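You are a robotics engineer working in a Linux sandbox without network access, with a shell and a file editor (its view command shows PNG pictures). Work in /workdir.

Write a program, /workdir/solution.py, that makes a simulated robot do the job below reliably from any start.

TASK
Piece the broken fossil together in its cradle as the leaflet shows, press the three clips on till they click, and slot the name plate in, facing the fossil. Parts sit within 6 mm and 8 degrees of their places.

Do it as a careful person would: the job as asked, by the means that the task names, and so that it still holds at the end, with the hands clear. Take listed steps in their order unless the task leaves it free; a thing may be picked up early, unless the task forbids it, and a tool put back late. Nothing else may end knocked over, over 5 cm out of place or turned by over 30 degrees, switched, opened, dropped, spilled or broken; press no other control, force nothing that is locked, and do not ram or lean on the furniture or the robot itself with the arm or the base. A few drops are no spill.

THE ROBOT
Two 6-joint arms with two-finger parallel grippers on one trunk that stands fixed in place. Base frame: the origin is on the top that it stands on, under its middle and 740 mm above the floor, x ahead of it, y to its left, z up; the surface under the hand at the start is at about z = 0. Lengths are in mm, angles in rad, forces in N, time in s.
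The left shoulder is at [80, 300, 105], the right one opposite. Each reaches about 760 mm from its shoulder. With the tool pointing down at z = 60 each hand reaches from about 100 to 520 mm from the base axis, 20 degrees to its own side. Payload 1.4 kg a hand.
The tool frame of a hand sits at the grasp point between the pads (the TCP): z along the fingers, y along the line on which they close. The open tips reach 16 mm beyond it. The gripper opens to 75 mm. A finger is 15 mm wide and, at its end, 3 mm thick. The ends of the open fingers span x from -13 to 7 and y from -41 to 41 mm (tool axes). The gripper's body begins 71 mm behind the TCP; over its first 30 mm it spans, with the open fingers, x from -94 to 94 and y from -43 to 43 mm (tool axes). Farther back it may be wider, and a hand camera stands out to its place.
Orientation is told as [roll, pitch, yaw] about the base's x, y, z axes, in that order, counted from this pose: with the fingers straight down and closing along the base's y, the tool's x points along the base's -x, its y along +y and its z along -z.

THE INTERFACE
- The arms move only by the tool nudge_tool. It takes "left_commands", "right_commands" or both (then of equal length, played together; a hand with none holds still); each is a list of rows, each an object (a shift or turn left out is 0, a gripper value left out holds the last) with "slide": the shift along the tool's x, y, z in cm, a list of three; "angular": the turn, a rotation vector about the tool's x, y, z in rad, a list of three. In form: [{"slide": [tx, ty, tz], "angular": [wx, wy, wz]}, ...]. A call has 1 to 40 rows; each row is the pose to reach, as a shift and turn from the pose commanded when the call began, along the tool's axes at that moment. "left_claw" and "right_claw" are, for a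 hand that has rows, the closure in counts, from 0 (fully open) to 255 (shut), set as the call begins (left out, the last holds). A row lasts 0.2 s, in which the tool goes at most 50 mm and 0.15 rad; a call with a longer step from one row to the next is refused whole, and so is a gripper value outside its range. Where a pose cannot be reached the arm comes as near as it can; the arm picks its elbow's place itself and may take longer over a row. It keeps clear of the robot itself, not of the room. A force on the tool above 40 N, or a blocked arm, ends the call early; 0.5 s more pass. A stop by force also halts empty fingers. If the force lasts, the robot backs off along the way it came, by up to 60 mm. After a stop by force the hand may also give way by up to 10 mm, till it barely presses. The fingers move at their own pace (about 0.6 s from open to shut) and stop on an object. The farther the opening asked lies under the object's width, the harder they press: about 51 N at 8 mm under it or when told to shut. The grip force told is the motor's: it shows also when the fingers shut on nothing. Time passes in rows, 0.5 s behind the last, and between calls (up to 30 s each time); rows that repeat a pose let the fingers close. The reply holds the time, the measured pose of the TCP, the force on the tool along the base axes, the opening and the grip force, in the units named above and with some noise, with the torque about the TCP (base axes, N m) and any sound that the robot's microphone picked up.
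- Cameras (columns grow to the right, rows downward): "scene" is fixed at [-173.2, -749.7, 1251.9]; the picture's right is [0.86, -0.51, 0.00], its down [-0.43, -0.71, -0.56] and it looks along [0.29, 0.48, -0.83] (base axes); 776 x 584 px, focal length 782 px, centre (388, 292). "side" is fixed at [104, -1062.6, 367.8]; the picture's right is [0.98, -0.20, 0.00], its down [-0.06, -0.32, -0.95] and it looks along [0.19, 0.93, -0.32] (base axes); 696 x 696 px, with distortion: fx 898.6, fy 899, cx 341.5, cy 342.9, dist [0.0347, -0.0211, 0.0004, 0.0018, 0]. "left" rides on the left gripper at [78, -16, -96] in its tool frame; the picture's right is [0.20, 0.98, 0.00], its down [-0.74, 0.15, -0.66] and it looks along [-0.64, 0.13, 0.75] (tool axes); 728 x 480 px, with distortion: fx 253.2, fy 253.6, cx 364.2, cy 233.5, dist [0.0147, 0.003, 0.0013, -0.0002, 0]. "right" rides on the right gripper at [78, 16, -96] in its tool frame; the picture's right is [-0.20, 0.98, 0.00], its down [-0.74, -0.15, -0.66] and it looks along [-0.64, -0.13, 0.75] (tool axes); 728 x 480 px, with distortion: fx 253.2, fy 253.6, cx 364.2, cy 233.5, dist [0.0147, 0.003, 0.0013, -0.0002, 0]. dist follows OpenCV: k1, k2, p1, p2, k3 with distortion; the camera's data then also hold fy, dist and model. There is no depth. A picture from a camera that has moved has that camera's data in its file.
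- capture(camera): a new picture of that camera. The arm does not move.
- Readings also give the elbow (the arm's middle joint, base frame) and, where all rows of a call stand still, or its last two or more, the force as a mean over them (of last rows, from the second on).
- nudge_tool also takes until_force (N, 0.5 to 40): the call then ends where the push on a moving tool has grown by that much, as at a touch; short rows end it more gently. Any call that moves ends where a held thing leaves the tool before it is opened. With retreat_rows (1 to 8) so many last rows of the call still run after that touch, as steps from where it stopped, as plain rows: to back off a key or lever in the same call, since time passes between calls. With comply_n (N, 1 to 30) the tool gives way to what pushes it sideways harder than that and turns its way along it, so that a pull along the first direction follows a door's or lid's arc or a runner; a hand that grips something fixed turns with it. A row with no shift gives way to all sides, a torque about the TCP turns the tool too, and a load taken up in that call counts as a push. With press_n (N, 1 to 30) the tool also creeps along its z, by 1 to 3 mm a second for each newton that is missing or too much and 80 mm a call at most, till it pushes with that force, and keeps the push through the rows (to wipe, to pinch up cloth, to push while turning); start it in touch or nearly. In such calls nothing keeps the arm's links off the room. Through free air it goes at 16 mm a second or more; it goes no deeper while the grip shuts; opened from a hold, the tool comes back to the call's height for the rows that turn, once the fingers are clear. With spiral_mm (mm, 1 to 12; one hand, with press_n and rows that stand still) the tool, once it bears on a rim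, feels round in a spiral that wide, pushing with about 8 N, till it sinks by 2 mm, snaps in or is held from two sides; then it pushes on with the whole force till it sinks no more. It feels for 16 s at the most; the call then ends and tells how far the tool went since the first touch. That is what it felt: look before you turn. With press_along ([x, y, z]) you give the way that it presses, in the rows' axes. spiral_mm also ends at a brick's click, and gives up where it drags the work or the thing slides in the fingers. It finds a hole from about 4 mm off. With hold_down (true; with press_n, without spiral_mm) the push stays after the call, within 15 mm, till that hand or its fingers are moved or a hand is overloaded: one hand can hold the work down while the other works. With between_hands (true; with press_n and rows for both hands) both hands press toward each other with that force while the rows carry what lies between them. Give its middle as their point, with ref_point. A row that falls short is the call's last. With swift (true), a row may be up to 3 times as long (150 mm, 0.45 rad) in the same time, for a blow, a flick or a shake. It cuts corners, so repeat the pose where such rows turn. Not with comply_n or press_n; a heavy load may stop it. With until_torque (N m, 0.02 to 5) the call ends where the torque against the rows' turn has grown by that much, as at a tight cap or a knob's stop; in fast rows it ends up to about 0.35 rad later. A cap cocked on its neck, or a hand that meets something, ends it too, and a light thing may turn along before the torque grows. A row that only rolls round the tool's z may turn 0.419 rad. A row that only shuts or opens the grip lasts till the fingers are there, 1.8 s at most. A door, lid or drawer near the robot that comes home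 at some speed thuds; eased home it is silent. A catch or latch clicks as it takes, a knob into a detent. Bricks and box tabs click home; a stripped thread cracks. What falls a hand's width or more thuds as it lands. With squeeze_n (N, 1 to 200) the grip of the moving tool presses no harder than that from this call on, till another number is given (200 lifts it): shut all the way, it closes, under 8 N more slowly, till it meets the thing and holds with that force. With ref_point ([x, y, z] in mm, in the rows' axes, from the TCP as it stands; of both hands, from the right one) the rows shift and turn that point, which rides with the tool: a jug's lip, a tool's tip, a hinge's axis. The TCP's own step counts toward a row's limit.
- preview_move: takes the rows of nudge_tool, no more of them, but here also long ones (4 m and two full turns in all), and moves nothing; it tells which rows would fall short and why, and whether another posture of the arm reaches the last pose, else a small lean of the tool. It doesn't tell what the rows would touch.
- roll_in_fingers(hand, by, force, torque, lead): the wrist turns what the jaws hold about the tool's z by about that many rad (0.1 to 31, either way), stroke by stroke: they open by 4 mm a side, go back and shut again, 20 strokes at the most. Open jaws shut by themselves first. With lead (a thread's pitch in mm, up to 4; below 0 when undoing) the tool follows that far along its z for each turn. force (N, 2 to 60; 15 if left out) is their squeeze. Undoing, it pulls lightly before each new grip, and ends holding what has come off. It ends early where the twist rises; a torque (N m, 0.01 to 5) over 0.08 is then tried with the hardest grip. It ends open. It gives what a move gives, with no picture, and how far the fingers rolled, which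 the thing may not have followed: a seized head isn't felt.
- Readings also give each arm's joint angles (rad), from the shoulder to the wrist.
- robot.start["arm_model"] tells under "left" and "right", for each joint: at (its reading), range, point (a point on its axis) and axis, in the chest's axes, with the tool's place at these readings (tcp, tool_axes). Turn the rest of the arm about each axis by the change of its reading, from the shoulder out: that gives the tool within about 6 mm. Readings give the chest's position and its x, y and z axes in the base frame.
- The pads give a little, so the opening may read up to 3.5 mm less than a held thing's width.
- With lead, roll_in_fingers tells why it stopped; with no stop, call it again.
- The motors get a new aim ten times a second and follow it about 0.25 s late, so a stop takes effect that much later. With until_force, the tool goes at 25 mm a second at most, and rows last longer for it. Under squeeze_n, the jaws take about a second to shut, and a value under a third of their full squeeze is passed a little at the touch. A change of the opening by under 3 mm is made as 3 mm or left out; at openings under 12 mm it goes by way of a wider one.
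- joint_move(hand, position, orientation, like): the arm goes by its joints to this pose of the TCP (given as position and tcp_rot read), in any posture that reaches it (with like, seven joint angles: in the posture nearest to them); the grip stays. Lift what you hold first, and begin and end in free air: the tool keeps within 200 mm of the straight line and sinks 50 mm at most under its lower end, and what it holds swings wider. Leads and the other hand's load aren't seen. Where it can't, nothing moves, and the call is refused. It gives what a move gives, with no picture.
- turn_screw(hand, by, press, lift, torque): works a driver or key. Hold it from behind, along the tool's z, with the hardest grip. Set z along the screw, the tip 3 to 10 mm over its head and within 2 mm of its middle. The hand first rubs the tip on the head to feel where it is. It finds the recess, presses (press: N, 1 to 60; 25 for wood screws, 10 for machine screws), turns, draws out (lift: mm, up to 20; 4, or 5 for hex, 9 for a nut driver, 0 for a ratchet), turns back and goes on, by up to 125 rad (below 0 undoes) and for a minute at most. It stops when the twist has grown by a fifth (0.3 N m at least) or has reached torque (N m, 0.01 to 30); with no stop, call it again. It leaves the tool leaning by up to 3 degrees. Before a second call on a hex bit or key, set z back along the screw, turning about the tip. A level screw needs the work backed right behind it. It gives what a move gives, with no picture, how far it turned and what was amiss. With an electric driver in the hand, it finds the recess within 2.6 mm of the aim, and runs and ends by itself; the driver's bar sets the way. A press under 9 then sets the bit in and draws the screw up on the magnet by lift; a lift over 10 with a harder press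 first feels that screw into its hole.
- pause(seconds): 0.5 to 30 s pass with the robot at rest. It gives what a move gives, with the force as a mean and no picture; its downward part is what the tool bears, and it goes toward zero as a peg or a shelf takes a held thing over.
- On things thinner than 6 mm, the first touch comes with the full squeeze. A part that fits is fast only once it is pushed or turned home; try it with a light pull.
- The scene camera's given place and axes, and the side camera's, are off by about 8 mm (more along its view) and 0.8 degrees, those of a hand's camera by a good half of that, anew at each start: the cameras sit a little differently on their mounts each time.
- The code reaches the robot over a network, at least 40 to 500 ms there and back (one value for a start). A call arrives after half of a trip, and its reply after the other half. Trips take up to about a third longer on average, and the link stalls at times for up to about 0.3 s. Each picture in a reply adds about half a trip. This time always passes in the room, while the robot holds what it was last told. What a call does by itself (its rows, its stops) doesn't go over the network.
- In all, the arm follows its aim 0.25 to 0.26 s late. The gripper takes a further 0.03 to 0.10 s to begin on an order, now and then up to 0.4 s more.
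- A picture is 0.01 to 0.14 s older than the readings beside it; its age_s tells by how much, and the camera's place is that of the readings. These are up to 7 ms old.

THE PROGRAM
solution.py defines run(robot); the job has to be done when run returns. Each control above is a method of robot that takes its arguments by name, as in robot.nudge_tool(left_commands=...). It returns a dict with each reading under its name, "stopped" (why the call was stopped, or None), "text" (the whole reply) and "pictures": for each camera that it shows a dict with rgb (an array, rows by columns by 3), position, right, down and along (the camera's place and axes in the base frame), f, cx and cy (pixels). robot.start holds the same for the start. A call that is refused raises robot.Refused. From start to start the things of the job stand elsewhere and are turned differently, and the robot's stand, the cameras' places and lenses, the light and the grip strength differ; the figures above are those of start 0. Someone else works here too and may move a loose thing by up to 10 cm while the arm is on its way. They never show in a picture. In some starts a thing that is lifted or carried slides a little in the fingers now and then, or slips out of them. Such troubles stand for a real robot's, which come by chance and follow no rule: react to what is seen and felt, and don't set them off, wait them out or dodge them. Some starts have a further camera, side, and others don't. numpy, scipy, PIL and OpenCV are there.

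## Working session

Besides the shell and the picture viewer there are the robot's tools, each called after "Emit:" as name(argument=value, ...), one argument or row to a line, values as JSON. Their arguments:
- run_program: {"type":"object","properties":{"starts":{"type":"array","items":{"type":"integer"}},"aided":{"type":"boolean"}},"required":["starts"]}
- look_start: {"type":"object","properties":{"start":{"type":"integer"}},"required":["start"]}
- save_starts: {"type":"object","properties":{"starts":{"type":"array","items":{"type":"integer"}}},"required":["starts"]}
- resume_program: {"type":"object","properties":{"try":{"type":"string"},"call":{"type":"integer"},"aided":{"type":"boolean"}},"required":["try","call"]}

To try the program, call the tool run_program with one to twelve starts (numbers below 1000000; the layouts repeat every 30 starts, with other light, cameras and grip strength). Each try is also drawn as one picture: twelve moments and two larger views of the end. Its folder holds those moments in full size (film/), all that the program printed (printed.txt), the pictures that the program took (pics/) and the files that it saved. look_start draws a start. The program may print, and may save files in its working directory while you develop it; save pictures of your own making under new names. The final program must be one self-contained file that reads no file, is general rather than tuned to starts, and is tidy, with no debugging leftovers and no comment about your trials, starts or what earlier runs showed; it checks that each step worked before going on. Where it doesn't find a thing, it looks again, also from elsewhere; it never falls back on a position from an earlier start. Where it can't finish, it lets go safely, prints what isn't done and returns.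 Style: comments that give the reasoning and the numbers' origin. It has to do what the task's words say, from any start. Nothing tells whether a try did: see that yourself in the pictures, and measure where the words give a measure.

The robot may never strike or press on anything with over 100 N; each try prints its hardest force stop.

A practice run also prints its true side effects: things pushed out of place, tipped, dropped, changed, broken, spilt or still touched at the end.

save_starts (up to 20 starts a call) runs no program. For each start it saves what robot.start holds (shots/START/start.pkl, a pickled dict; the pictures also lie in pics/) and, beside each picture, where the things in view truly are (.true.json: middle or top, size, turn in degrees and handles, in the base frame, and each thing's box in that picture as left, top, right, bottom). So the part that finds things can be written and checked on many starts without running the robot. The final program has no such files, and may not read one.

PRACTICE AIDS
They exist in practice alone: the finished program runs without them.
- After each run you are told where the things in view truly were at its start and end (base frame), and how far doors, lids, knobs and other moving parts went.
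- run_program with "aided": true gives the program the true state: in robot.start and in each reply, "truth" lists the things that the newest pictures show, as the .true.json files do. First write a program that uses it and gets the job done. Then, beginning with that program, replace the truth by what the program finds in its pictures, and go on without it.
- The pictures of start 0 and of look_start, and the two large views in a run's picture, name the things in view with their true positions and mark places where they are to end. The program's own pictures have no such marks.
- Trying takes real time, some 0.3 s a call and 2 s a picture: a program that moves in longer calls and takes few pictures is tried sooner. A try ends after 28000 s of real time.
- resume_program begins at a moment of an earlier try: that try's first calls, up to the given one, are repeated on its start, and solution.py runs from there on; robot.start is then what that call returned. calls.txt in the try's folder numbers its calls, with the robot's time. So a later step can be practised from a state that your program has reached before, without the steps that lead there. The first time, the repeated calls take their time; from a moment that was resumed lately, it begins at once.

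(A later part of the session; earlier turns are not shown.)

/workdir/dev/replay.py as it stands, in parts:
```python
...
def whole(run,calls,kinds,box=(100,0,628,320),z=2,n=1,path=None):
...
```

View /workdir/v/a.png

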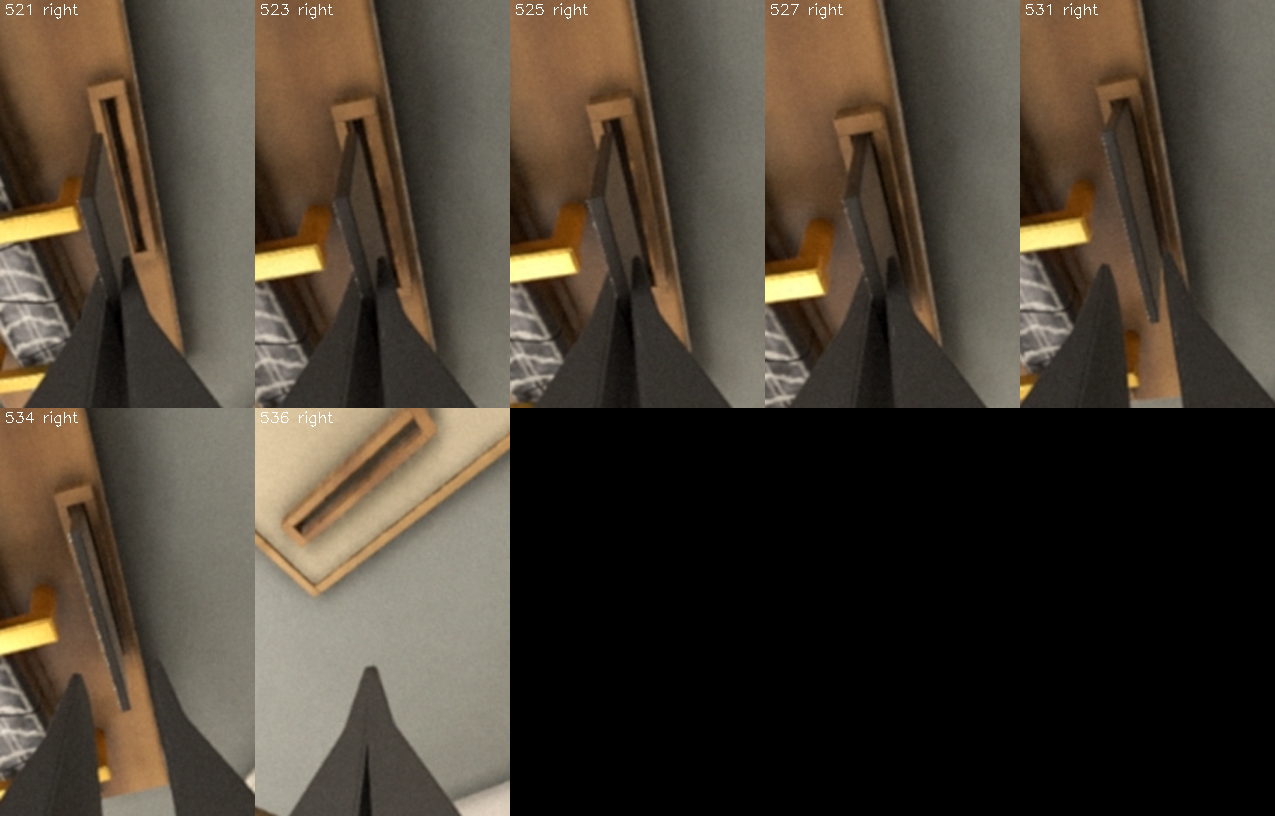

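```bash
cd /workdir && OMP_NUM_THREADS=1 python -c "
from dev.replay import *
whole('runs/015_start24',[136,140],('piece',),box=(290,100,450,260),z=4,n=2)"
```

```text
(no output)
```

View /workdir/v/a.png

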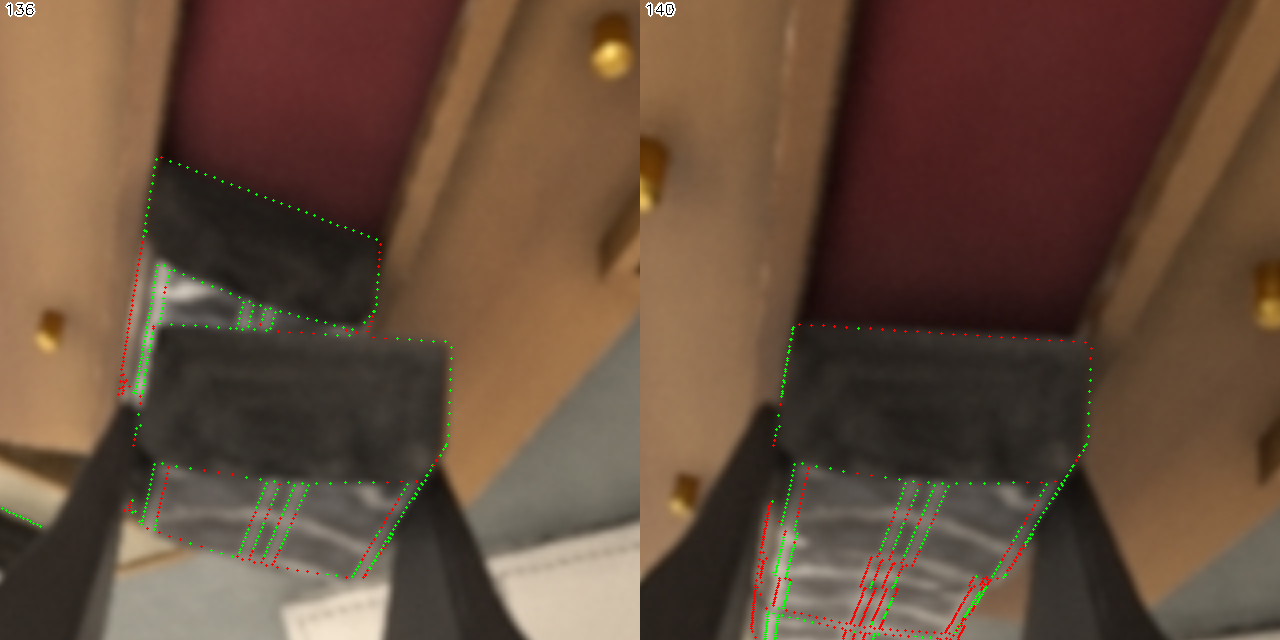

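```bash
cd /workdir && for r in 015_start3 015_start24; do awk '/INSTALL clip 1/{f=1} f' runs/$r/trace.txt | grep -E "hop|press \[|TEXT|PASS|grasp off" | cut -c1-125 | head -22; done; for r in runs/014* runs/015*; do echo -n "$r "; awk '/INSERT piece/{n=$4; f=1} /HOME|PICK/{f=0} f && /see piece/ && $4!=n {c[$5]++; if($5=="True" && $6<0.5) lo++} END{print c["True"], c["None"], c["False"], lo}' $r/trace.txt; done
```

```text
358   grasp off [-0.0 0.1 0.0][0.9 -1.0 -0.2] width 9.8 of 10.4
360 PASS_OVER clip 1
369   grasp off [0.1 -0.1 -0.0][0.5 -0.5 -0.1] width 9.8 of 10.1
380     hop [0.4 0.0 -0.0][-0.0 0.3 4.9] F [1.1 -2.3 1.7]
381     hop [0.4 0.0 -0.0][0.2 -0.8 3.0] F [0.2 -1.5 0.4]
383     press [-0.0 -0.0 -10.0] miss [-0.9 1.2 -1.2] [-0.1 0.2 -0.0] F [-0.9 1.9 6.7] spare 0.46
384     TEXT ['heard: snap']
384     press [-0.0 -0.0 -18.0] miss [-1.4 3.0 -3.8] [-0.1 1.1 -0.0] F [0.0 -1.8 16.7] spare 0.49
396   grasp off [0.2 0.1 -0.1][-0.3 -0.6 0.8] width 9.8 of 10.4
398 PASS_OVER clip 2
407   grasp off [0.1 -0.0 -0.0][0.5 1.2 0.5] width 9.8 of 10.1
418     hop [-0.2 0.1 -0.1][-0.3 -0.6 3.2] F [-0.1 -0.5 0.3]
420     press [-0.0 -0.0 -10.0] miss [-1.3 0.4 -1.8] [0.1 0.5 0.0] F [1.6 -1.8 8.5] spare 0.61
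421     TEXT ['heard: snap']
421     press [-0.0 -0.0 -18.0] miss [-2.0 2.3 -4.8] [0.2 1.3 0.1] F [-1.4 1.1 16.0] spare 0.62
433   grasp off [0.1 0.2 -0.0][0.9 -0.8 -0.4] width 9.8 of 10.4
435 PASS_OVER clip 3
443   grasp off [0.0 0.1 -0.0][0.1 -0.3 -0.2] width 9.8 of 10.1
454     hop [-0.1 -0.2 -0.0][0.4 0.0 0.8] F [1.4 -1.4 1.4]
456     TEXT ['heard: snap']
456     press [-0.0 -0.0 -10.0] miss [-2.6 0.2 -2.6] [-0.0 0.6 0.1] F [-1.8 3.8 5.1] spare 0.49
468   grasp off [0.1 0.0 -0.1][0.2 -1.0 -0.4] width 3.5 of 3.8
403   grasp off [0.0 0.1 0.1][-0.8 -0.5 0.3] width 8.1 of 8.0
405 PASS_OVER clip 1
414   grasp off [-0.1 -0.2 -0.1][-0.4 -0.6 0.5] width 10.0 of 10.1
433   grasp off [0.2 0.1 -0.1][-1.0 -1.0 -2.6] width 10.0 of 10.1
443     hop [0.0 0.2 -0.1][-0.3 0.0 0.8] F [1.0 1.1 2.1]
445     press [-0.0 -0.0 -10.0] miss [-0.2 -0.1 0.5] [0.1 -0.0 0.2] F [-1.4 1.0 9.3] spare 0.40
446     TEXT ['heard: snap']
446     press [-0.0 -0.0 -18.0] miss [0.2 0.7 -0.9] [0.0 -0.0 0.1] F [-1.4 -1.1 15.8] spare 0.44
457   grasp off [0.2 0.0 0.2][0.5 -0.1 -0.8] width 10.0 of 10.1
467     hop [0.4 0.2 -0.1][-0.5 0.7 2.1] F [-0.8 -0.4 1.0]
469     TEXT ['heard: snap']
469     press [-0.0 -0.0 -10.0] miss [0.9 1.3 -0.4] [0.0 -0.6 0.3] F [-1.4 -0.3 9.2] spare 0.17
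480   grasp off [0.0 -0.1 -0.2][0.3 -0.1 0.4] width 8.1 of 8.0
482 PASS_OVER clip 3
491   grasp off [0.0 0.0 -0.4][0.8 1.5 0.0] width 10.0 of 10.1
502     hop [0.2 -0.5 0.1][1.1 0.1 2.4] F [0.6 -0.4 0.8]
504     press [-0.0 -0.0 -10.0] miss [0.2 -1.0 -1.0] [-0.1 -0.3 -0.2] F [0.4 -0.4 9.3] spare 0.33
505     TEXT ['heard: snap']
505     press [-0.0 -0.0 -18.0] miss [-0.6 -1.3 -3.1] [0.2 -0.5 -0.2] F [0.8 0.1 16.6] spare 0.34
517   grasp off [-0.1 0.3 0.0][0.4 -0.4 0.0] width 3.2 of 3.8
526     hop [0.5 -0.2 -0.0][0.9 1.9 1.8] F [-1.0 -0.4 2.3]
runs/014_start16 39 21  
runs/014_start3 64   1
runs/014_start4 60   
runs/014_start7 62 3  
runs/015_start16 24 8 13 
runs/015_start24 43 8  3
runs/015_start3 48 4  
runs/015_start7    
runs/015_start8 62 2  
```

```bash
cd /workdir && wc -l src/*.py && cat src/h_job.py
```

```text
  162 src/a_geometry.py
  207 src/b_shapes.py
  172 src/c_vision.py
  157 src/d_state.py
  397 src/e_scene.py
  277 src/f_planning.py
  104 src/g_motion.py
  384 src/h_job.py
 1860 total


# -------------------------------------------------------------------------------------- the job

# Tool poses (x, y, z, yaw, pitch) of the right hand, mirrored for the left, whose pictures cover the table.
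# The wrist turns widely between them, which tells the joints' errors apart.
SURVEY = [(250, -360, 140, 0, 0.1), (320, -360, 150, 0.4, 0), (300, -370, 150, 1.3, 0.4), (270, -350, 150, 2.0, 0.4),
          (360, -90, 120, 0.4, 0), (310, -90, 150, -1.0, 0.2), (320, -50, 150, -1.4, 0.2), (290, -200, 150, -1.6, 0.4)]
LOOKOUTS = [np.array([x, y, 10.0]) for x in (180, 360) for y in range(-560, 461, 170)]
PUSHED = spread((0.002, 0.002, 0.05), (5, 5, 0.3))  # how a board or the cradle may have been shifted
SETTLED = spread(0.05, 2)  # how a part may move as it is let go
# Where a part is aimed, one hop after another, till it drops into its guide: a sunflower spiral 3 mm wide.
AIMS = [np.zeros(2)] + [0.65 * math.sqrt(k) * rz(2.4 * k - 0.8)[:2, 0] for k in range(22)]
# The trough is only 5 mm longer than the fossil. To leave room for the last piece, all others go this far
# toward the wide end, which is well within the task's 6 mm.
CLOSE_UP = 2.2
ENTRY = {"piece": TROUGH_DEPTH, "clip": STUD_HEIGHT, "plate": SLOT_DEPTH}  # how deep each kind goes into its guide


class Job:
    def __init__(self, robot):
        self.robot, self.scene = robot, Scene(robot.start)
        self.planner = Planner(self.scene)
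        self.motion = Motion(robot, self.scene, self.planner)
        scene = self.scene
        # The places in the cradle's frame, in the leaflet's order. The pieces lie on 0.3 mm of felt.
        self.places = {scene.pieces[k]: shift(PIECE_X[k], TROUGH_Y, DECK + 0.3) for k in reversed(range(9))}
        self.places.update({clip: shift(x, TROUGH_Y, DECK) for clip, x in zip(scene.clips, STUDS_X)})
        self.places[scene.plate] = shift(0, SLOT_Y, DECK)

    # Looking

    def look_at(self, place, choice=0):
        """A view of a place from above, by an arm that holds something if there is one. None if out of reach."""
        arms = [arm for arm in self.scene.arms if self.scene.held(arm)] or self.scene.arms
        options = self.planner.viewpoints(place, arms)
        if not options:
            return None
        arm, posture = options[min(3 * choice, len(options) - 1)]
        self.motion.go(arm, posture, self.planner.far_edge(place), None if self.scene.held(arm) else 0)
        return self.motion.look(arm)

    def find_in(self, views):
        """Looks in the views for all that is not found."""
        scene = self.scene
        if scene.cradle.T is None:
            scene.find_cradle(views)
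        for board in scene.boards:
            if board.T is None:
                scene.find_board(views, board)
        if scene.plate.T is None:
            scene.find_plate(views)
        scene.search(views, "piece")
        scene.search(views, "clip")

    def survey(self):
        scene, views = self.scene, []
        for arm in scene.arms:
            view = View(arm, self.robot.start["pictures"][arm.name], scene.readings)
            scene.see_fingers(view)
        for arm in scene.arms:
            for x, y, z, yaw, pitch in SURVEY:
                T = pose(rz(-yaw * arm.side) @ ry(pitch) @ DOWN, (x, -y * arm.side, z))
                self.motion.go(arm, joint_angles(arm.side, T), opening=0)
                views.append(self.motion.look(arm))
                scene.note_tint(views[-1])
        self.find_in(views)
        scene.search(views, "piece", thorough=True)

    def find(self, thing):
        """Looks about for a thing, first where it was last seen, then farther off, then from other sides."""
        scene, views = self.scene, []
        start = thing.last_seen if thing.last_seen is not None else np.array([300, -450.0, 10])
        start = np.r_[start[:2], 10]
        for choice in range(2):
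            for k, place in enumerate([start] + sorted(LOOKOUTS, key=lambda p: np.linalg.norm(p - start))):
                view = self.look_at(place, choice)
                if view is not None:
                    views.append(view)
                    self.follow_ground(view, place)
                    self.find_in([view])
                    if thing.T is None and thing.kind == "piece" and k < 3:
                        scene.search([view], "piece", thorough=True)
                if thing.T is not None:
                    return
            # Another piece may have been taken for this one: let them all be told apart anew.
            if thing.kind == "piece":
                for piece in scene.loose("piece"):
                    piece.lose()
                scene.search(views, "piece", thorough=True)
                if thing.T is not None:
                    return
        raise LookupError(f"the {thing.name} is nowhere to be seen")

    def follow_ground(self, view, place):
        """Measures the cradle and the boards about a place, which also keeps the arm's errors known there."""
        for thing in [self.scene.cradle, *self.scene.boards]:
            if thing.T is not None and thing.shape.distance(apply(inv(thing.T), place[None]), 90) < 90:
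                if self.scene.follow(view, thing, PUSHED) is False:
                    for rider in (self.scene.stand, self.scene.plate):
                        if rider.parent is thing and not rider.done:
                            rider.lose()
                    thing.lose()

    def follow_around(self, view, place, but):
        """Measures all that lies about a place, so that the fingers keep clear of it."""
        self.follow_ground(view, place)
        for part in self.scene.loose("piece") + self.scene.loose("clip"):
            if part is not but and part.T is not None and np.linalg.norm(part.middle() - place) < 120:
                if self.scene.follow(view, part, SETTLED) is False:
                    part.lose()
        self.find_in([view])

    def follow_held(self, view, part):
        """A part can slide and turn between the pads, but only in their plane."""
        to_part = adjoint(inv(part.T))
        slid = to_part @ spread((0.01, 0.15, 0.01), (5, 0.2, 5)) @ to_part.T
        part.loosen(slid / 400)
        if not (self.scene.follow(view, part, slid) or self.scene.follow(view, part, 9 * slid)):
            raise Setback(f"the {part.name} does not show between the fingers")

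    # Handling

    def posture(self, arm, T, height, lean, pivot=None):
        posture = raised(arm, T, height, lean, pivot)
        if posture is None:
            raise Setback("out of reach")
        return posture[0]

    def hover(self, arm, T, lean, opening=None):
        """Travels to above a tool pose."""
        height = self.planner.carrying_height() + 2 - self.planner.lowest(arm, T)
        height += max(0, self.planner.carrying_height() - self.planner.lowest(arm, arm.tool_at(self.posture(arm, T, height, lean))))
        self.motion.go(arm, self.posture(arm, T, height, lean), self.planner.far_edge(T[:3, 3]), opening)

    def grasp(self, arm, part, grip):
        """Shuts the fingers on a part. The pads centre it and turn its faces parallel to them."""
        self.motion.shut(arm, part)
        if not max(grip.width - 6, 0.2) < arm.opening < grip.width + 4:
            self.motion.open(arm, grip.width + PLAYS[1])
            raise Setback(f"the fingers do not close on the {part.name}'s width")
        pads = shift(0, 0, TIP - 4)
        T = inv(arm.where() @ pads) @ part.where()
        T = pose(turn(np.cross(T[:3, :3] @ grip.G[:3, 1], (0, 1, 0)))) @ T
        T = shift(0, -(T @ grip.G)[1, 3], 0) @ T
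        S = spread((0.02, 0.025, 0.02), (1, 0.4, 0.8)) * (1 if grip.final else 4)
        part.put(pads @ T, adjoint(inv(T)) @ S @ adjoint(inv(T)).T, arm)
        part.grip = grip._replace(width=arm.opening + 1.5)

    def release(self, part, parent):
        arm = part.parent
        self.motion.move(arm, [arm.joints], 6)
        part.hand_to(parent)
        self.motion.open(arm, max(part.grip.width + PLAYS[1], 16))
        part.loosen(spread(0.02, 1))

    def pick(self, part, hold):
        scene, arm, grip = self.scene, hold.arm, hold.grip
        self.hover(arm, part.where() @ grip.G, LEAN_TAKING, hold.opening)
        view = self.motion.look(arm)
        scene.see_fingers(view)
        self.follow_around(view, part.middle(), part)
        if part.T is None or not scene.confirm(view, part):
            part.lose()
            self.find_in([view])
            raise Setback(f"the {part.name} is not where it was")
        hold = self.planner.hold(arm, part, part.where(), grip, LEAN_TAKING, PLAYS)
        if hold is None:
            raise Setback(f"no room for the fingers at the {part.name}")
        over = 7 + apply(part.where(), part.shape.corners)[:, 2].max() - self.planner.lowest(arm, part.where() @ grip.G)
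        self.motion.settle(arm, self.posture(arm, part.where() @ grip.G, over, LEAN_TAKING), 15,
                           **self.motion.claw(arm, hold.opening))
        view = self.motion.look(arm)
        self.follow_ground(view, part.middle())
        if not scene.follow(view, part, SETTLED):
            raise Setback(f"the {part.name} is not under the fingers")
        self.motion.settle(arm, self.posture(arm, part.where() @ grip.G, 0, LEAN_TAKING + 0.04), 7)
        self.grasp(arm, part, grip)
        self.motion.rise(arm)
        self.follow_held(self.motion.look(arm), part)

    def set_down(self, part, T):
        arm = part.parent
        self.hover(arm, T @ inv(part.T), 0.04)
        view = self.motion.look(arm)
        self.follow_held(view, part)
        self.follow_around(view, T[:3, 3], part)
        if min(self.planner.gaps(part.shape, shift(0, 0, 2) @ T, part)) < 1:
            raise Setback("the place for setting down is not free")
        self.motion.settle(arm, self.posture(arm, T @ inv(part.T), 8, 0.04, T[:3, 3]), 15)
        view = self.motion.look(arm)
        self.follow_held(view, part)
        self.follow_ground(view, T[:3, 3])
        self.motion.move(arm, [self.posture(arm, T @ inv(part.T), -3, 0.04, T[:3, 3])], 4)
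        self.release(part, None)
        part.put(*self.scene.resting(part, pose(T[:3, :3], part.T[:3, 3]), 0.05, 2))
        self.motion.rise(arm)

    def pass_over(self, part, step):
        scene, motion, giver, (taker, grip) = self.scene, self.motion, part.parent, step.taker[:2]
        motion.go(giver, self.posture(giver, step.T @ inv(part.T), 0, 0.1))
        self.follow_held(motion.look(giver), part)
        motion.travel(taker, self.posture(taker, part.where() @ grip.G @ shift(0, 0, -50), 0, 0.1),
                      opening=grip.width + PLAYS[0])
        leaving = taker
        try:
            for back in (18, 0):
                if not scene.follow(motion.look(taker), part, SETTLED):
                    raise Setback(f"the other hand does not see the {part.name}")
                motion.settle(taker, self.posture(taker, part.where() @ grip.G @ shift(0, 0, -back), 0, 0.04), 8)
            opening = part.grip.width + PLAYS[0]
            self.grasp(taker, part, grip)
            leaving = giver
            motion.open(giver, opening)
        finally:
            motion.move(leaving, [self.posture(leaving, leaving.where() @ shift(0, 0, -50), 0, 0.2)], 12)
        self.follow_held(motion.look(taker), part)

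    # Putting the parts in

    def offset(self, part, place):
        """The part's turn and shift from a place in the cradle. A clip is the same either way round."""
        T = inv(self.scene.cradle.T) @ part.where()
        return change(place @ pose(rz(np.pi * (part.kind == "clip" and T[0, 0] * place[0, 0] < 0))), T)

    def is_home(self, part):
        """Down in its guide, and within the task's 6 mm and 8 degrees."""
        x = self.offset(part, self.places[part])
        return np.linalg.norm(x[:3]) < 0.11 and np.linalg.norm(x[3:5]) < 5.5 and x[5] < ENTRY[part.kind] / 2 + 0.3

    def watch(self, part):
        """Measures the held part, the cradle and the pieces next to its place, all in one picture."""
        view = self.motion.look(part.parent)
        self.follow_held(view, part)
        if not self.scene.follow(view, self.scene.cradle, PUSHED):
            self.scene.cradle.lose()
            raise Setback("the cradle is not where it was")
        for piece in self.scene.pieces:
            if piece.done and part.kind == "piece" and abs(self.places[piece] - self.places[part]).max() < 40:
                self.scene.follow(view, piece, SETTLED)

    def free_span(self, part):
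        """From where to where along the trough a piece's middle can go between its neighbours or the ends."""
        k, pieces = self.scene.pieces.index(part), self.scene.pieces
        span = [PIECE_X[k] - 8 if k else PIECE_LENGTH[k] / 2 - TROUGH_END,
                PIECE_X[k] + 3 if k < 8 else TROUGH_END - PIECE_LENGTH[k] / 2]
        for end, (j, sign) in enumerate(((k - 1, 1), (k + 1, -1))):
            if 0 <= j < 9 and pieces[j].done:
                span[end] = pieces[j].T[0, 3] + sign * (PIECE_LENGTH[j] + PIECE_LENGTH[k]) / 2
        return span

    def aim(self, part, place, height, aside=(0, 0)):
        """The posture that holds a part over a place in the cradle."""
        T = self.scene.cradle.T @ place @ shift(*aside, 0)
        return self.posture(part.parent, T @ inv(part.T), height, LEAN_PLACING[part.kind], T[:3, 3])

    def enter(self, part, place):
        """Gets a part into its guide. The arm is too soft to drag it over the rim, so it hops."""
        entry, trim = ENTRY[part.kind], np.zeros(2)
        for k, aim in enumerate(AIMS):
            lift = max(self.offset(part, place)[5], entry) + 5 if k else entry + 4
            self.motion.move(part.parent, [self.aim(part, place, h, aim + trim) for h in (lift, lift, -2, -2)], 4)
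            if k % 4 == 1 or self.offset(part, place)[5] < entry / 2 + 0.5:
                self.watch(part)
            x = self.offset(part, place)
            if x[5] < entry / 2 + 0.5:
                return
            trim += 0.5 * np.clip(aim - x[3:5], -2, 2)
        raise Setback(f"the {part.name} does not go in")

    def slide(self, piece, place, way):
        """Moves a piece along the trough. Friction holds the soft arm back, so its aim moves on by what is missing."""
        aim = missing = way
        for _ in range(3):
            if missing > 0.6:
                self.motion.move(piece.parent, [self.aim(piece, place, -1, (aim, 0))], 3)
                missing = way - self.offset(piece, place)[3]
                aim += missing

    def press_on(self, clip, place):
        """A clip takes 5 to 25 N. The push grows till it is heard to snap."""
        arm, motion = clip.parent, self.motion
        posture, motion.clicked = self.aim(clip, place, 0), False
        try:
            for force in (10, 18, 26, 33):
                if not motion.clicked:
                    motion.press(arm, posture, apply(arm.tool_at(posture), (0, 0, 12)), -force * UP, 10)
        finally:
            motion.move(arm, [posture], 15)
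        if not motion.clicked:
            raise Setback(f"the {clip.name} does not click")

    def insert(self, part, goal):
        scene, motion, arm = self.scene, self.motion, part.parent
        place = inv(scene.cradle.T) @ goal
        self.hover(arm, goal @ inv(part.T), LEAN_PLACING[part.kind])
        self.watch(part)
        for height in (27 if part.kind == "piece" else ENTRY[part.kind] + 12, ENTRY[part.kind] + 4):
            if part.kind == "piece":  # it goes down a little short of its wider neighbour
                low, high = self.free_span(part)
                place[0, 3] = max(high - 3, (low + high) / 2)
            motion.settle(arm, self.aim(part, place, height), 10)
            self.watch(part)
        self.enter(part, place)
        if part.kind == "clip":
            self.press_on(part, place)
        elif part.kind == "piece":
            self.slide(part, place, min(high - 0.3, max(self.places[part][0, 3] + CLOSE_UP, low + 1)) - place[0, 3])
        self.release(part, scene.cradle)
        if part.kind == "clip":
            part.put(place, spread(0.005, 0.3), scene.cradle)
            part.done = True
        motion.rise(arm)
        view = motion.look(arm)
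        self.follow_ground(view, part.middle())
        if scene.cradle.T is not None and not part.done:
            if not scene.follow(view, part, SETTLED):
                part.lose()
                raise Setback(f"the {part.name} is not where it was let go")
            part.done = self.is_home(part)

    def install(self, part):
        """Takes one step after another with a part, and plans anew after each."""
        scene, planner = self.scene, self.planner
        for _ in range(20):
            step = None
            try:
                for thing in (scene.cradle, part):
                    if thing.T is None:
                        self.find(thing)
                if part.done:
                    return
                goal = scene.cradle.T @ self.places[part]
                step = planner.next_step(part, [goal] + [goal @ pose(rz(np.pi))] * (part.kind == "clip"))
                if step is None:
                    raise LookupError(f"no arm can bring the {part.name} to its place")
                if not isinstance(part.parent, Arm):
                    self.pick(part, step.hold)
                elif step.kind == "home":
                    self.insert(part, step.T)
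                else:
                    planner.shun(part, step.hold)
                    self.set_down(part, step.T) if step.kind == "down" else self.pass_over(part, step)
            except Setback as setback:
                print(f"Trying again: {setback}.")
                if step is not None:
                    planner.shun(part, step.hold)
        raise LookupError(f"the {part.name} could not be put in")

    def inspect(self, parts):
        """Looks again at parts that were put in, since later ones may have shifted them."""
        scene, unseen = self.scene, list(parts)
        for choice, part in itertools.product(range(2), parts):
            view = self.look_at(part.middle(), choice) if part in unseen and scene.cradle.T is not None else None
            if view is not None:
                self.follow_ground(view, part.middle())
                for other in list(unseen if scene.cradle.T is not None else []):
                    if np.linalg.norm(other.middle() - part.middle()) < 100 and scene.follow(view, other, SETTLED):
                        unseen.remove(other)
                        other.done = other.kind == "clip" or self.is_home(other)
        for part in unseen:
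            part.lose()

    def run(self):
        scene = self.scene
        try:
            self.survey()
            for parts in (scene.pieces[::-1], scene.clips + [scene.plate]):
                for _ in range(3):
                    for part in parts:
                        self.install(part)
                    self.inspect(parts)
                    if all(part.done for part in parts):
                        break
        except LookupError as trouble:
            print(f"Stopping: {trouble}.")
        for arm in self.scene.arms:
            self.motion.park(arm)
        left = [part.name for part in self.places if not part.done]
        print("Not done: " + ", ".join(left) if left else "The fossil is mounted.")


def run(robot):
    Job(robot).run()
```

```bash
cd /workdir && cat src/f_planning.py src/g_motion.py
```

```text
# ------------------------------------------------------------------------------------- planning

# G is the tool's pose in the part's frame; only with a `final` grip can the part go into its place.
Grip = collections.namedtuple("Grip", "G width cost final number")
Hold = collections.namedtuple("Hold", "arm grip cost opening")
Step = collections.namedtuple("Step", "cost hold kind T taker")  # kind is "home", "down" or "pass", to the pose T
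TIP, TIP_HALF = 16.0, 6.3  # how far the fingers reach beyond the TCP, and their ends' half width
MARGIN = 0.03  # kept from the joints' limits, for corrections
PLAYS = (18, 10)  # how much wider than a part the fingers open to take it: in the open, and in a tight place
# How far the tool may lean from a grip where the reach is short. The closing pads turn a loose part
# that far, and a piece drops flat in the trough; clips and plate must go in straight.
LEAN_TAKING, LEAN_PLACING = 0.12, {"piece": 0.08, "clip": 0.02, "plate": 0.02}


def grip_family(tips, down, across, width, tilts, cost, final):
    """The fingers reach along `down` till their lowest corner is level with `tips`, and close along
    `across`: both ways round, and tilted about the line on which they close."""
    down, family = np.array(down, float), []
    for flip, tilt in itertools.product((1, -1), sorted({s * t for t in tilts for s in (1, -1)})):
        y = flip * np.array(across, float)
        R = np.c_[np.cross(y, down), y, down] @ ry(tilt)
        G = pose(R, tips - down * TIP_HALF * abs(math.sin(tilt)) - TIP * R[:, 2])
        family.append(Grip(G, width, cost + 3 * tilt ** 2, final, None))
    return family


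@functools.lru_cache(None)
def grips(shape):
    family = []
    if shape is CLIP:
        # It goes on held across its bar, with the tips clear of the fossil. One that lies on its side
        # is taken by a leg or by the bar's other two faces.
        for y in (0, -14, 14):
            family += grip_family((0, y, 24.2), -UP, (1, 0, 0), 10.1, (0, 0.25, 0.5), abs(y) / 10, True)
        for x, y in itertools.product((1, -1), (1, -1)):
            family += grip_family((3.3 * x, 19 * y, 27.8), (x, 0, 0), UP, 8.0, (0, 0.3, 0.6), 0, False)
            for z in (6, 12):
                family += grip_family((3.3 * x, STUD_Y * y, z), (x, 0, 0), (0, 1, 0), 10.4, (0, 0.3), 0.5, False)
    elif shape is PLATE:
        for x in (0, -20, 20):
            family += grip_family((x, 0, 27), -UP, (0, 1, 0), 3.8, (0, 0.25, 0.5, 0.75, 1), abs(x) / 40, True)
    else:
        # A piece is held where its two sides face each other, with the tips 3 mm above the trough's rim.
        # One whose sides are hemmed in is first taken out by its broken ends.
        k = PIECES.index(shape)
        x = half_width(PIECE_X[k]) * (abs(CUTS[k]) - abs(CUTS[k + 1])) / 2
        family += grip_family((x, 0, 7.5), -UP, (0, 1, 0), 2 * half_width(PIECE_X[k] + x), (0, 0.15, 0.3, 0.45, 0.6), 0, True)
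        across = unit(np.array([2, -CUTS[k] - CUTS[k + 1], 0]))
        width = PIECE_LENGTH[k] * across[0] + 8 * abs(CUTS[k] - CUTS[k + 1])
        family += grip_family((0, 0, 7.5), -UP, across, width, (0, 0.3), 3, False)
    return [g._replace(number=n) for n, g in enumerate(family)
            if clearance(hand_shape(round(g.width + 8), 1), g.G, shape, np.eye(4), 2) > 1]


def raised(arm, T, height, lean, pivot=None):
    """The joints for a tool pose moved up by a height, and how far the tool then leans outward about the
    pivot (or its tips); None if out of reach. The reach shrinks with height, so from 8 mm on it may lean more."""
    pivot = apply(T, [0, 0, TIP]) if pivot is None else pivot
    axis = unit(np.cross(pivot - arm_foot(arm.side), UP))
    for angle in np.arange(0, lean + 0.008 * max(0, height - 8) + 1e-6, 0.02):
        a = arm.solve(pose(turn(angle * axis), pivot + height * UP) @ shift(*-pivot) @ T, MARGIN)
        if a is not None:
            return a, angle
    return None


class Planner:
    """Which arm can take what and how, and by which way it gets there."""

    def __init__(self, scene):
        self.scene = scene
        self.failures = collections.Counter()
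        self.daring = 0  # raised only where no other way is left: it narrows the margins that are mere caution

    def shun(self, part, hold):
        """A hold that did not work out costs more from now on, so that another is tried."""
        self.failures[part, hold.arm, hold.grip.number] += 1

    def standing(self, but=None):
        return [t for t in self.scene.found() if t is not but and not isinstance(t.parent, Arm)]

    def carrying_height(self):
        """Hands and loads travel 16 mm above the tallest thing, which at first is the plate in its stand."""
        return 16 + max([55] + [apply(t.where(), t.shape.corners)[:, 2].max() for t in self.standing()])

    def lowest(self, arm, T):
        """The lowest point of a hand and its load at a tool pose."""
        part = self.scene.held(arm)
        low = apply(T, hand_shape(round(arm.opening), arm.side).corners)[:, 2].min()
        return low if part is None else min(low, apply(T @ part.T, part.shape.corners)[:, 2].min())

    def far_edge(self, point):
        """The leaflet stands behind all things, so it is at least this far off at a point of the work."""
        under = [t for t in [self.scene.cradle, *self.scene.boards]
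                 if t.T is not None and (abs(apply(inv(t.T), point))[:2] < t.shape.high[:2] + 20).all()]
        return 30 + max([point[0] + 20] + [apply(t.T, t.shape.corners)[:, 0].max() for t in under])

    def room(self, arm, a, far):
        """How far a posture keeps from what no picture measures. The leaflet leans back at 54 degrees from
        behind the work (x = far), a wall may stand 150 mm beside the outermost thing, and the scene
        camera's pole rises between the arms. The robot itself stops a hand 50 to 92 mm from its arm's foot."""
        read, points, _ = linkage(arm.side, a)
        corners = hand_shape(40, arm.side).corners
        edge = max([455] + [(apply(t.where(), t.shape.corners)[:, 1] * arm.side).max() + 150 for t in self.standing()])
        x, y, z = np.vstack([apply(arm.tool_at(a), corners), points[2:5]]).T
        radius = np.r_[np.zeros(len(corners)), 45, 60, 60]
        hand = apply(read, corners)
        foot = np.clip(hand, points[0] * [1, 1, 0], points[0])
        return min((0.81 * (max(far, 425) - x) + 0.59 * z - radius).min(), (edge - y * arm.side - radius).min(),
                   (np.hypot(x - 15, y) - 70 - radius).min(), hand[:, 0].min() - 25,
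                   np.linalg.norm(hand - foot, axis=1).min() - 92 + 12 * self.daring)

    def route(self, arm, goal, far):
        """The postures to pass on the way to the goal: none if that is safe, else some with the hand drawn in."""
        other = next(a for a in self.scene.arms if a is not arm)
        height, load = self.carrying_height() - 8, self.scene.held(other)
        obstacles = [(hand_shape(round(other.opening), other.side), other.where())]
        obstacles += [(load.shape, load.where())] if load else []

        def free(a):
            T = arm.tool_at(a)
            return min(self.lowest(arm, T) - height, self.room(arm, a, far),
                       *(clearance(hand_shape(round(arm.opening), arm.side), T, *o, 20) - 12 for o in obstacles))

        def drawn_in(a, radius):
            tucked = joint_angles(arm.side, pose(DOWN, arm_foot(arm.side) + (radius, 0, 45)))
            return np.r_[a[0], tucked[1:5], a[5]]

        start, middle = arm.command, (arm.command + goal) / 2
        routes = [[goal]] + [route for r in (260, 170) for route in (
            [drawn_in(middle, r), goal], [drawn_in(goal, r), goal], [drawn_in(start, r), goal],
            [drawn_in(start, r), drawn_in(goal, r), goal])]
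        enough, tried = min(0, free(start) - 2, free(goal) - 2), []
        for route in routes:
            tried.append(min(free(a + (b - a) * s) for a, b in zip([start] + route, route) for s in np.arange(1, 11) / 10))
            if tried[-1] >= enough:
                break
        return routes[np.argmax(tried)]

    def viewpoints(self, place, arms):
        """Postures from which a camera looks down steeply on a place, the best first."""
        options = []
        for arm, yaw, pitch, back in itertools.product(arms, (0, 0.7, -0.7, 1.4, -1.4), (0, 0.3), (35, -15)):
            x, y, _ = place - arm_foot(arm.side)
            T = pose(rz(math.atan2(y, x) + yaw) @ ry(pitch) @ DOWN, place) @ shift(-back, 0, 0)
            T = shift(*-(130 * T[:3, 2] / -T[2, 2])) @ T
            posture = raised(arm, T, 0, 0.5, place)
            if posture and self.room(arm, posture[0], self.far_edge(place)) > 0:
                if self.lowest(arm, arm.tool_at(posture[0])) > self.carrying_height():
                    options.append((0.2 * abs(yaw) + pitch + 2 * posture[1] + 0.3 * (back < 0), arm, posture[0]))
        return [option[1:] for option in sorted(options, key=lambda o: o[0])]

    def gaps(self, shape, T, but):
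        """The gaps of a placed shape, up to 8 mm: to table, boards and cradle, and to the loose things."""
        gaps = [apply(T, shape.corners)[:, 2].min(), 8]
        for thing in self.standing(but):
            loose = thing in self.scene.parts and not thing.done
            gaps[loose] = min(gaps[loose], clearance(shape, T, thing.shape, thing.where(), 8))
        return gaps

    def effort(self, arm, T, grip, lean):
        """A quick test of the joints alone: the cost of holding a part at T, infinite if it cannot be."""
        tool = T @ grip.G
        high = tool[2, 2] < -0.5 and raised(arm, tool, 8, lean)
        if not high or not raised(arm, tool, 0, lean):
            return np.inf
        return grip.cost + 25 * high[1] + 6 * max(0, 0.2 - spare_travel(high[0]))

    def hold(self, arm, part, T, grip, lean, plays):
        """The same with all obstacles, for the fingers opened by one of the plays. Gives a Hold or None."""
        cost = self.effort(arm, T, grip, lean) + 2 * self.failures[part, arm, grip.number]
        postures = [raised(arm, T @ grip.G, height, lean) for height in (0, 14, 30, 55)] if cost < np.inf else [None]
        if not all(postures) or min(self.room(arm, a, self.far_edge(T[:3, 3])) for a, _ in postures) < 0:
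            return None
        options = []
        for k, play in enumerate(plays):
            opening = min(grip.width + play, 75)
            shape = hand_shape(round(opening), arm.side)
            fixed, loose = np.min([self.gaps(shape, arm.tool_at(a), part) for a, _ in postures[:3]], 0)
            if fixed > (-2.5 if part.parent is arm else -1.2 * self.daring) and loose > 0.5:
                options.append(Hold(arm, grip, cost + 0.5 * k + 3 / loose, opening))
                if loose > 5:
                    break
        return min(options, key=lambda h: h.cost, default=None)

    def holds(self, part, T, lean, plays, family):
        found = (self.hold(arm, part, T, grip, lean, plays) for arm in self.scene.arms for grip in family)
        return sorted(filter(None, found), key=lambda h: h.cost)

    def resting_places(self, part):
        """Places on level ground with room all round, each with a cost."""
        circle = rod(0, 0, part.shape.radius + 4, 0, 0, STEEL)[0][:12]
        others = [(t.shape, inv(t.where())) for t in self.standing(part) if t not in self.scene.boards]
        for x, y in itertools.product(range(130, 401, 22), range(-374, 375, 22)):
            ring = np.vstack([circle, circle / 2, [0, 0, 0]]) + (x, y, 0)
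            heights = self.scene.floor(ring)
            if np.ptp(heights) == 0 and heights[0] in (0, BOARD_FLOOR):
                ring[:, 2] = heights + 6
                free = min(shape.distance(apply(T, ring), 30) for shape, T in others)
                if free > 8:
                    yield ring[-1] - 6 * UP, 15 / free + 0.3 * (heights[0] == 0)

    def by_table(self, part, starts, ends):
        """The best way to set a part down upright so that it can be taken again with one of the end holds."""
        def few(holds):
            """The best hold for each arm and each way round."""
            return {(h.arm, *h.grip.G[:3, 1].round()): h for h in holds[::-1] if h.grip.G[2, 2] < -0.7}.values()

        def best(holds, T):
            return min(((h.cost + self.effort(h.arm, T, h.grip, 0), h) for h in holds), key=lambda o: o[0],
                       default=(np.inf, None))

        starts, ends, steps = few(starts), few(ends), []
        for (place, cost), yaw in itertools.product(self.resting_places(part), np.radians(range(0, 360, 20))):
            T = pose(rz(yaw), place)
            first, giver = best(starts, T)
            second, taker = best(ends if first < np.inf else [], T)
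            if second < np.inf:
                way = np.linalg.norm(place - part.middle()) / 500
                steps.append(Step(2 + cost + way + first + second, giver, "down", T, taker))
        for step in sorted(steps, key=lambda s: s.cost)[:150]:
            if all(self.hold(h.arm, part, step.T, h.grip, 0, PLAYS[:1]) for h in (step.hold, step.taker)):
                return [step]
        return []

    def by_hand(self, part, starts, ends):
        """Ways to pass a part to the other hand: between the arms, with the hands coming from both sides."""
        steps, height = [], self.carrying_height()
        for pair in sorted(itertools.product(starts, ends), key=lambda p: p[0].cost + p[1].cost):
            giver, taker = pair
            a, b = giver.grip.G[:3, 2], taker.grip.G[:3, 2]
            hands = [hand_shape(round(h.grip.width + PLAYS[0]), h.arm.side) for h in pair]
            if giver.arm is taker.arm or a @ b > 0.6 or clearance(hands[0], giver.grip.G, hands[1], taker.grip.G, 6) < 5:
                continue
            z, y = -unit(a + b), unit(b - a) * giver.arm.side
            level = pose(np.array([np.cross(y, z), y, z])) @ shift(*-part.shape.centre)
            for x, yaw, pitch, roll in itertools.product((250, 310), (0, -0.4, 0.4), (0, -0.4), (0, -0.3, 0.3)):
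                T = pose(rz(yaw) @ ry(pitch) @ rx(roll), (x, 0, height + 55)) @ level
                postures = [(h.arm, h.arm.solve(T @ h.grip.G @ shift(0, 0, -back), 0.12)) for h in pair for back in (0, 50)]
                if all(q is not None for _, q in postures) and all(
                        self.room(arm, q, 0) > 0 and apply(arm.tool_at(q), hands[0].corners)[:, 2].min() > height
                        for arm, q in postures):
                    cramped = max(0, 0.35 - min(spare_travel(q) for _, q in postures))
                    steps.append(Step(2 + giver.cost + taker.cost + 6 * cramped, giver, "pass", T, taker))
            if len(steps) > 30:
                break
        return steps

    def best_step(self, part, goals):
        final, lean = [g for g in grips(part.shape) if g.final], LEAN_PLACING[part.kind]
        if isinstance(part.parent, Arm):
            starts = [Hold(part.parent, part.grip._replace(G=inv(part.T), cost=0), 0, None)]
        else:
            starts = self.holds(part, part.where(), LEAN_TAKING, PLAYS, grips(part.shape))
        steps = []
        for start, goal in itertools.product(starts, goals):
            end = start.grip.final and self.hold(start.arm, part, goal, start.grip, lean, (1,))
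            if end:
                steps.append(Step(start.cost + end.cost, start, "home", goal, None))
        if starts and min((s.cost for s in steps), default=np.inf) > 5:
            ends = sorted((h for goal in goals for h in self.holds(part, goal, lean, (1,), final)), key=lambda h: h.cost)
            if part.kind != "plate":
                steps += self.by_table(part, starts, ends)
            if part.kind != "piece" and not steps:
                anyhow = [Hold(arm, grip, grip.cost, None) for arm in self.scene.arms for grip in final]
                steps = self.by_hand(part, starts, ends) or self.by_hand(part, starts, anyhow)
        return min(steps, key=lambda s: s.cost, default=None)

    def next_step(self, part, goals):
        """How to hold a part and where to bring it next, on its way to one of the goals. None if there is no way."""
        for self.daring in range(4):
            step = self.best_step(part, goals)
            if step is not None:
                return step
        return None


# --------------------------------------------------------------------------------------- motion

STIFFNESS = np.array([80.0, 80, 80, 10, 10, 10])  # N m per rad: how hard each joint pulls toward its command
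FRICTION = 0.01  # the most by which a free joint comes to rest off its command
# A fading shake (rad) frees the joints of their friction; with these signs the fingertips hardly move.
SHAKE = np.outer([0.014, -0.012, 0.01, -0.008, 0.006, -0.004, 0.002, 0, 0], [1, 1, -1, 1, -1, 1])
SQUEEZE = {"piece": 30, "clip": 200, "plate": 30}  # N; a clip is pressed on by the pads' friction


def pressing(arm, a, point, force):
    _, points, axes = linkage(arm.side, a)
    return a + (axes * np.cross(point - points, force)).sum(1) / 1000 / STIFFNESS


class Setback(Exception):
    """A step did not work out. The job takes stock and tries again."""


class Motion:
    """Moves the arms in joint space, so that the elbow and the wrist go the way that was planned."""

    def __init__(self, robot, scene, planner):
        self.robot, self.scene, self.planner = robot, scene, planner
        self.parked, self.clicked = set(), False

    def send(self, arm, postures, **options):
        base = inv(linkage(arm.side, arm.command)[0])
        rows = [{"slide": (D[:3, 3] / 10).tolist(), "angular": turn_vector(D[:3, :3]).tolist()}
                for D in (base @ linkage(arm.side, a)[0] for a in postures)]
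        reply = self.robot.nudge_tool(**{arm.name + "_commands": rows}, **options)
        self.scene.update(reply)
        self.clicked |= any(sound in reply["text"].partition("heard")[2] for sound in ("snap", "click"))
        trouble = reply["stopped"] or "out of reach" in reply["text"] and "the arm fell short"
        arm.command = arm.joints if trouble else postures[-1]
        part = self.scene.held(arm)
        # The pads give by up to 3.5 mm; fingers that have closed further hold nothing.
        if part is not None and arm.opening < max(part.grip.width - 7, 0.2):
            part.lose()
            raise Setback(f"the {part.name} slipped out")
        if trouble:
            raise Setback(trouble)

    def move(self, arm, postures, pace=40, shake=False, **options):
        """Goes through the postures by at most `pace` mm a row, and a matching turn (the limits are 50 and 0.15)."""
        path = [arm.command]
        for b in postures:
            a = path[-1]
            fine = [linkage(arm.side, a + (b - a) * s)[0] for s in np.linspace(0, 1, 13)]
            steps = np.array([change(A, B) for A, B in zip(fine, fine[1:])])
            rate = max(np.linalg.norm(steps[:, 3:], axis=1).max(), 300 * np.linalg.norm(steps[:, :3], axis=1).max())
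            path += list(np.linspace(a, b, 2 + int(12 * rate / pace))[1:])
        path = path[1:] + (list(path[-1] + SHAKE) if shake else path[-1:])
        self.parked.discard(arm)
        for first in range(0, len(path), 40):
            self.send(arm, path[first:first + 40], **options)

    def claw(self, arm, opening):
        return {arm.name + "_claw": round(255 * (1 - min(opening, 75) / 75))}

    def open(self, arm, opening):
        self.send(arm, [arm.command] * 3, **self.claw(arm, opening))

    def shut(self, arm, part):
        self.send(arm, [arm.command] * 7, squeeze_n=SQUEEZE[part.kind], **self.claw(arm, 0))

    def settle(self, arm, a, pace=12, **options):
        """An exact move in free air. As the joints then rest on their command, they tell where that truly is."""
        self.move(arm, [a], pace, shake=True, **options)
        arm.command = a + 0.7 * np.clip(arm.joints - a, -2 * FRICTION, 2 * FRICTION)

    def press(self, arm, a, point, force, pace=6):
        """Goes to a posture and on by as much as makes the soft joints push on a point with a force (a vector)."""
        self.move(arm, [pressing(arm, a, point, force)], pace)

    def rise(self, arm):
        """Straight up to the carrying height."""
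        T = arm.where()
        height = self.planner.carrying_height() + 2 - self.planner.lowest(arm, T)
        if height > 3:
            postures = [raised(arm, T, h, 0) or raised(arm, T, h, 0.4) for h in (min(12, height), min(30, height), height)]
            self.move(arm, [p[0] for p in postures if p], 15)

    def travel(self, arm, goal, far=0, opening=None):
        self.rise(arm)
        far = max(far, self.planner.far_edge(arm.where()[:3, 3]))
        self.move(arm, self.planner.route(arm, goal, far), **({} if opening is None else self.claw(arm, opening)))
        if abs(arm.command - arm.joints).max() > 3 * FRICTION:  # a stop has left the command elsewhere than thought
            arm.command = arm.joints

    def park(self, arm):
        """Beside its own foot, out of the other arm's way."""
        if arm not in self.parked:
            self.travel(arm, joint_angles(arm.side, pose(DOWN, (200, 345 * arm.side, 150))))
            self.parked.add(arm)

    def go(self, arm, goal, far=0, opening=None):
        """Travels with the other arm parked."""
        self.park(next(a for a in self.scene.arms if a is not arm))
        self.travel(arm, goal, far, opening)

    def look(self, arm):
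        return View(arm, self.robot.capture(camera=arm.name)["pictures"][arm.name], self.scene.readings)
```

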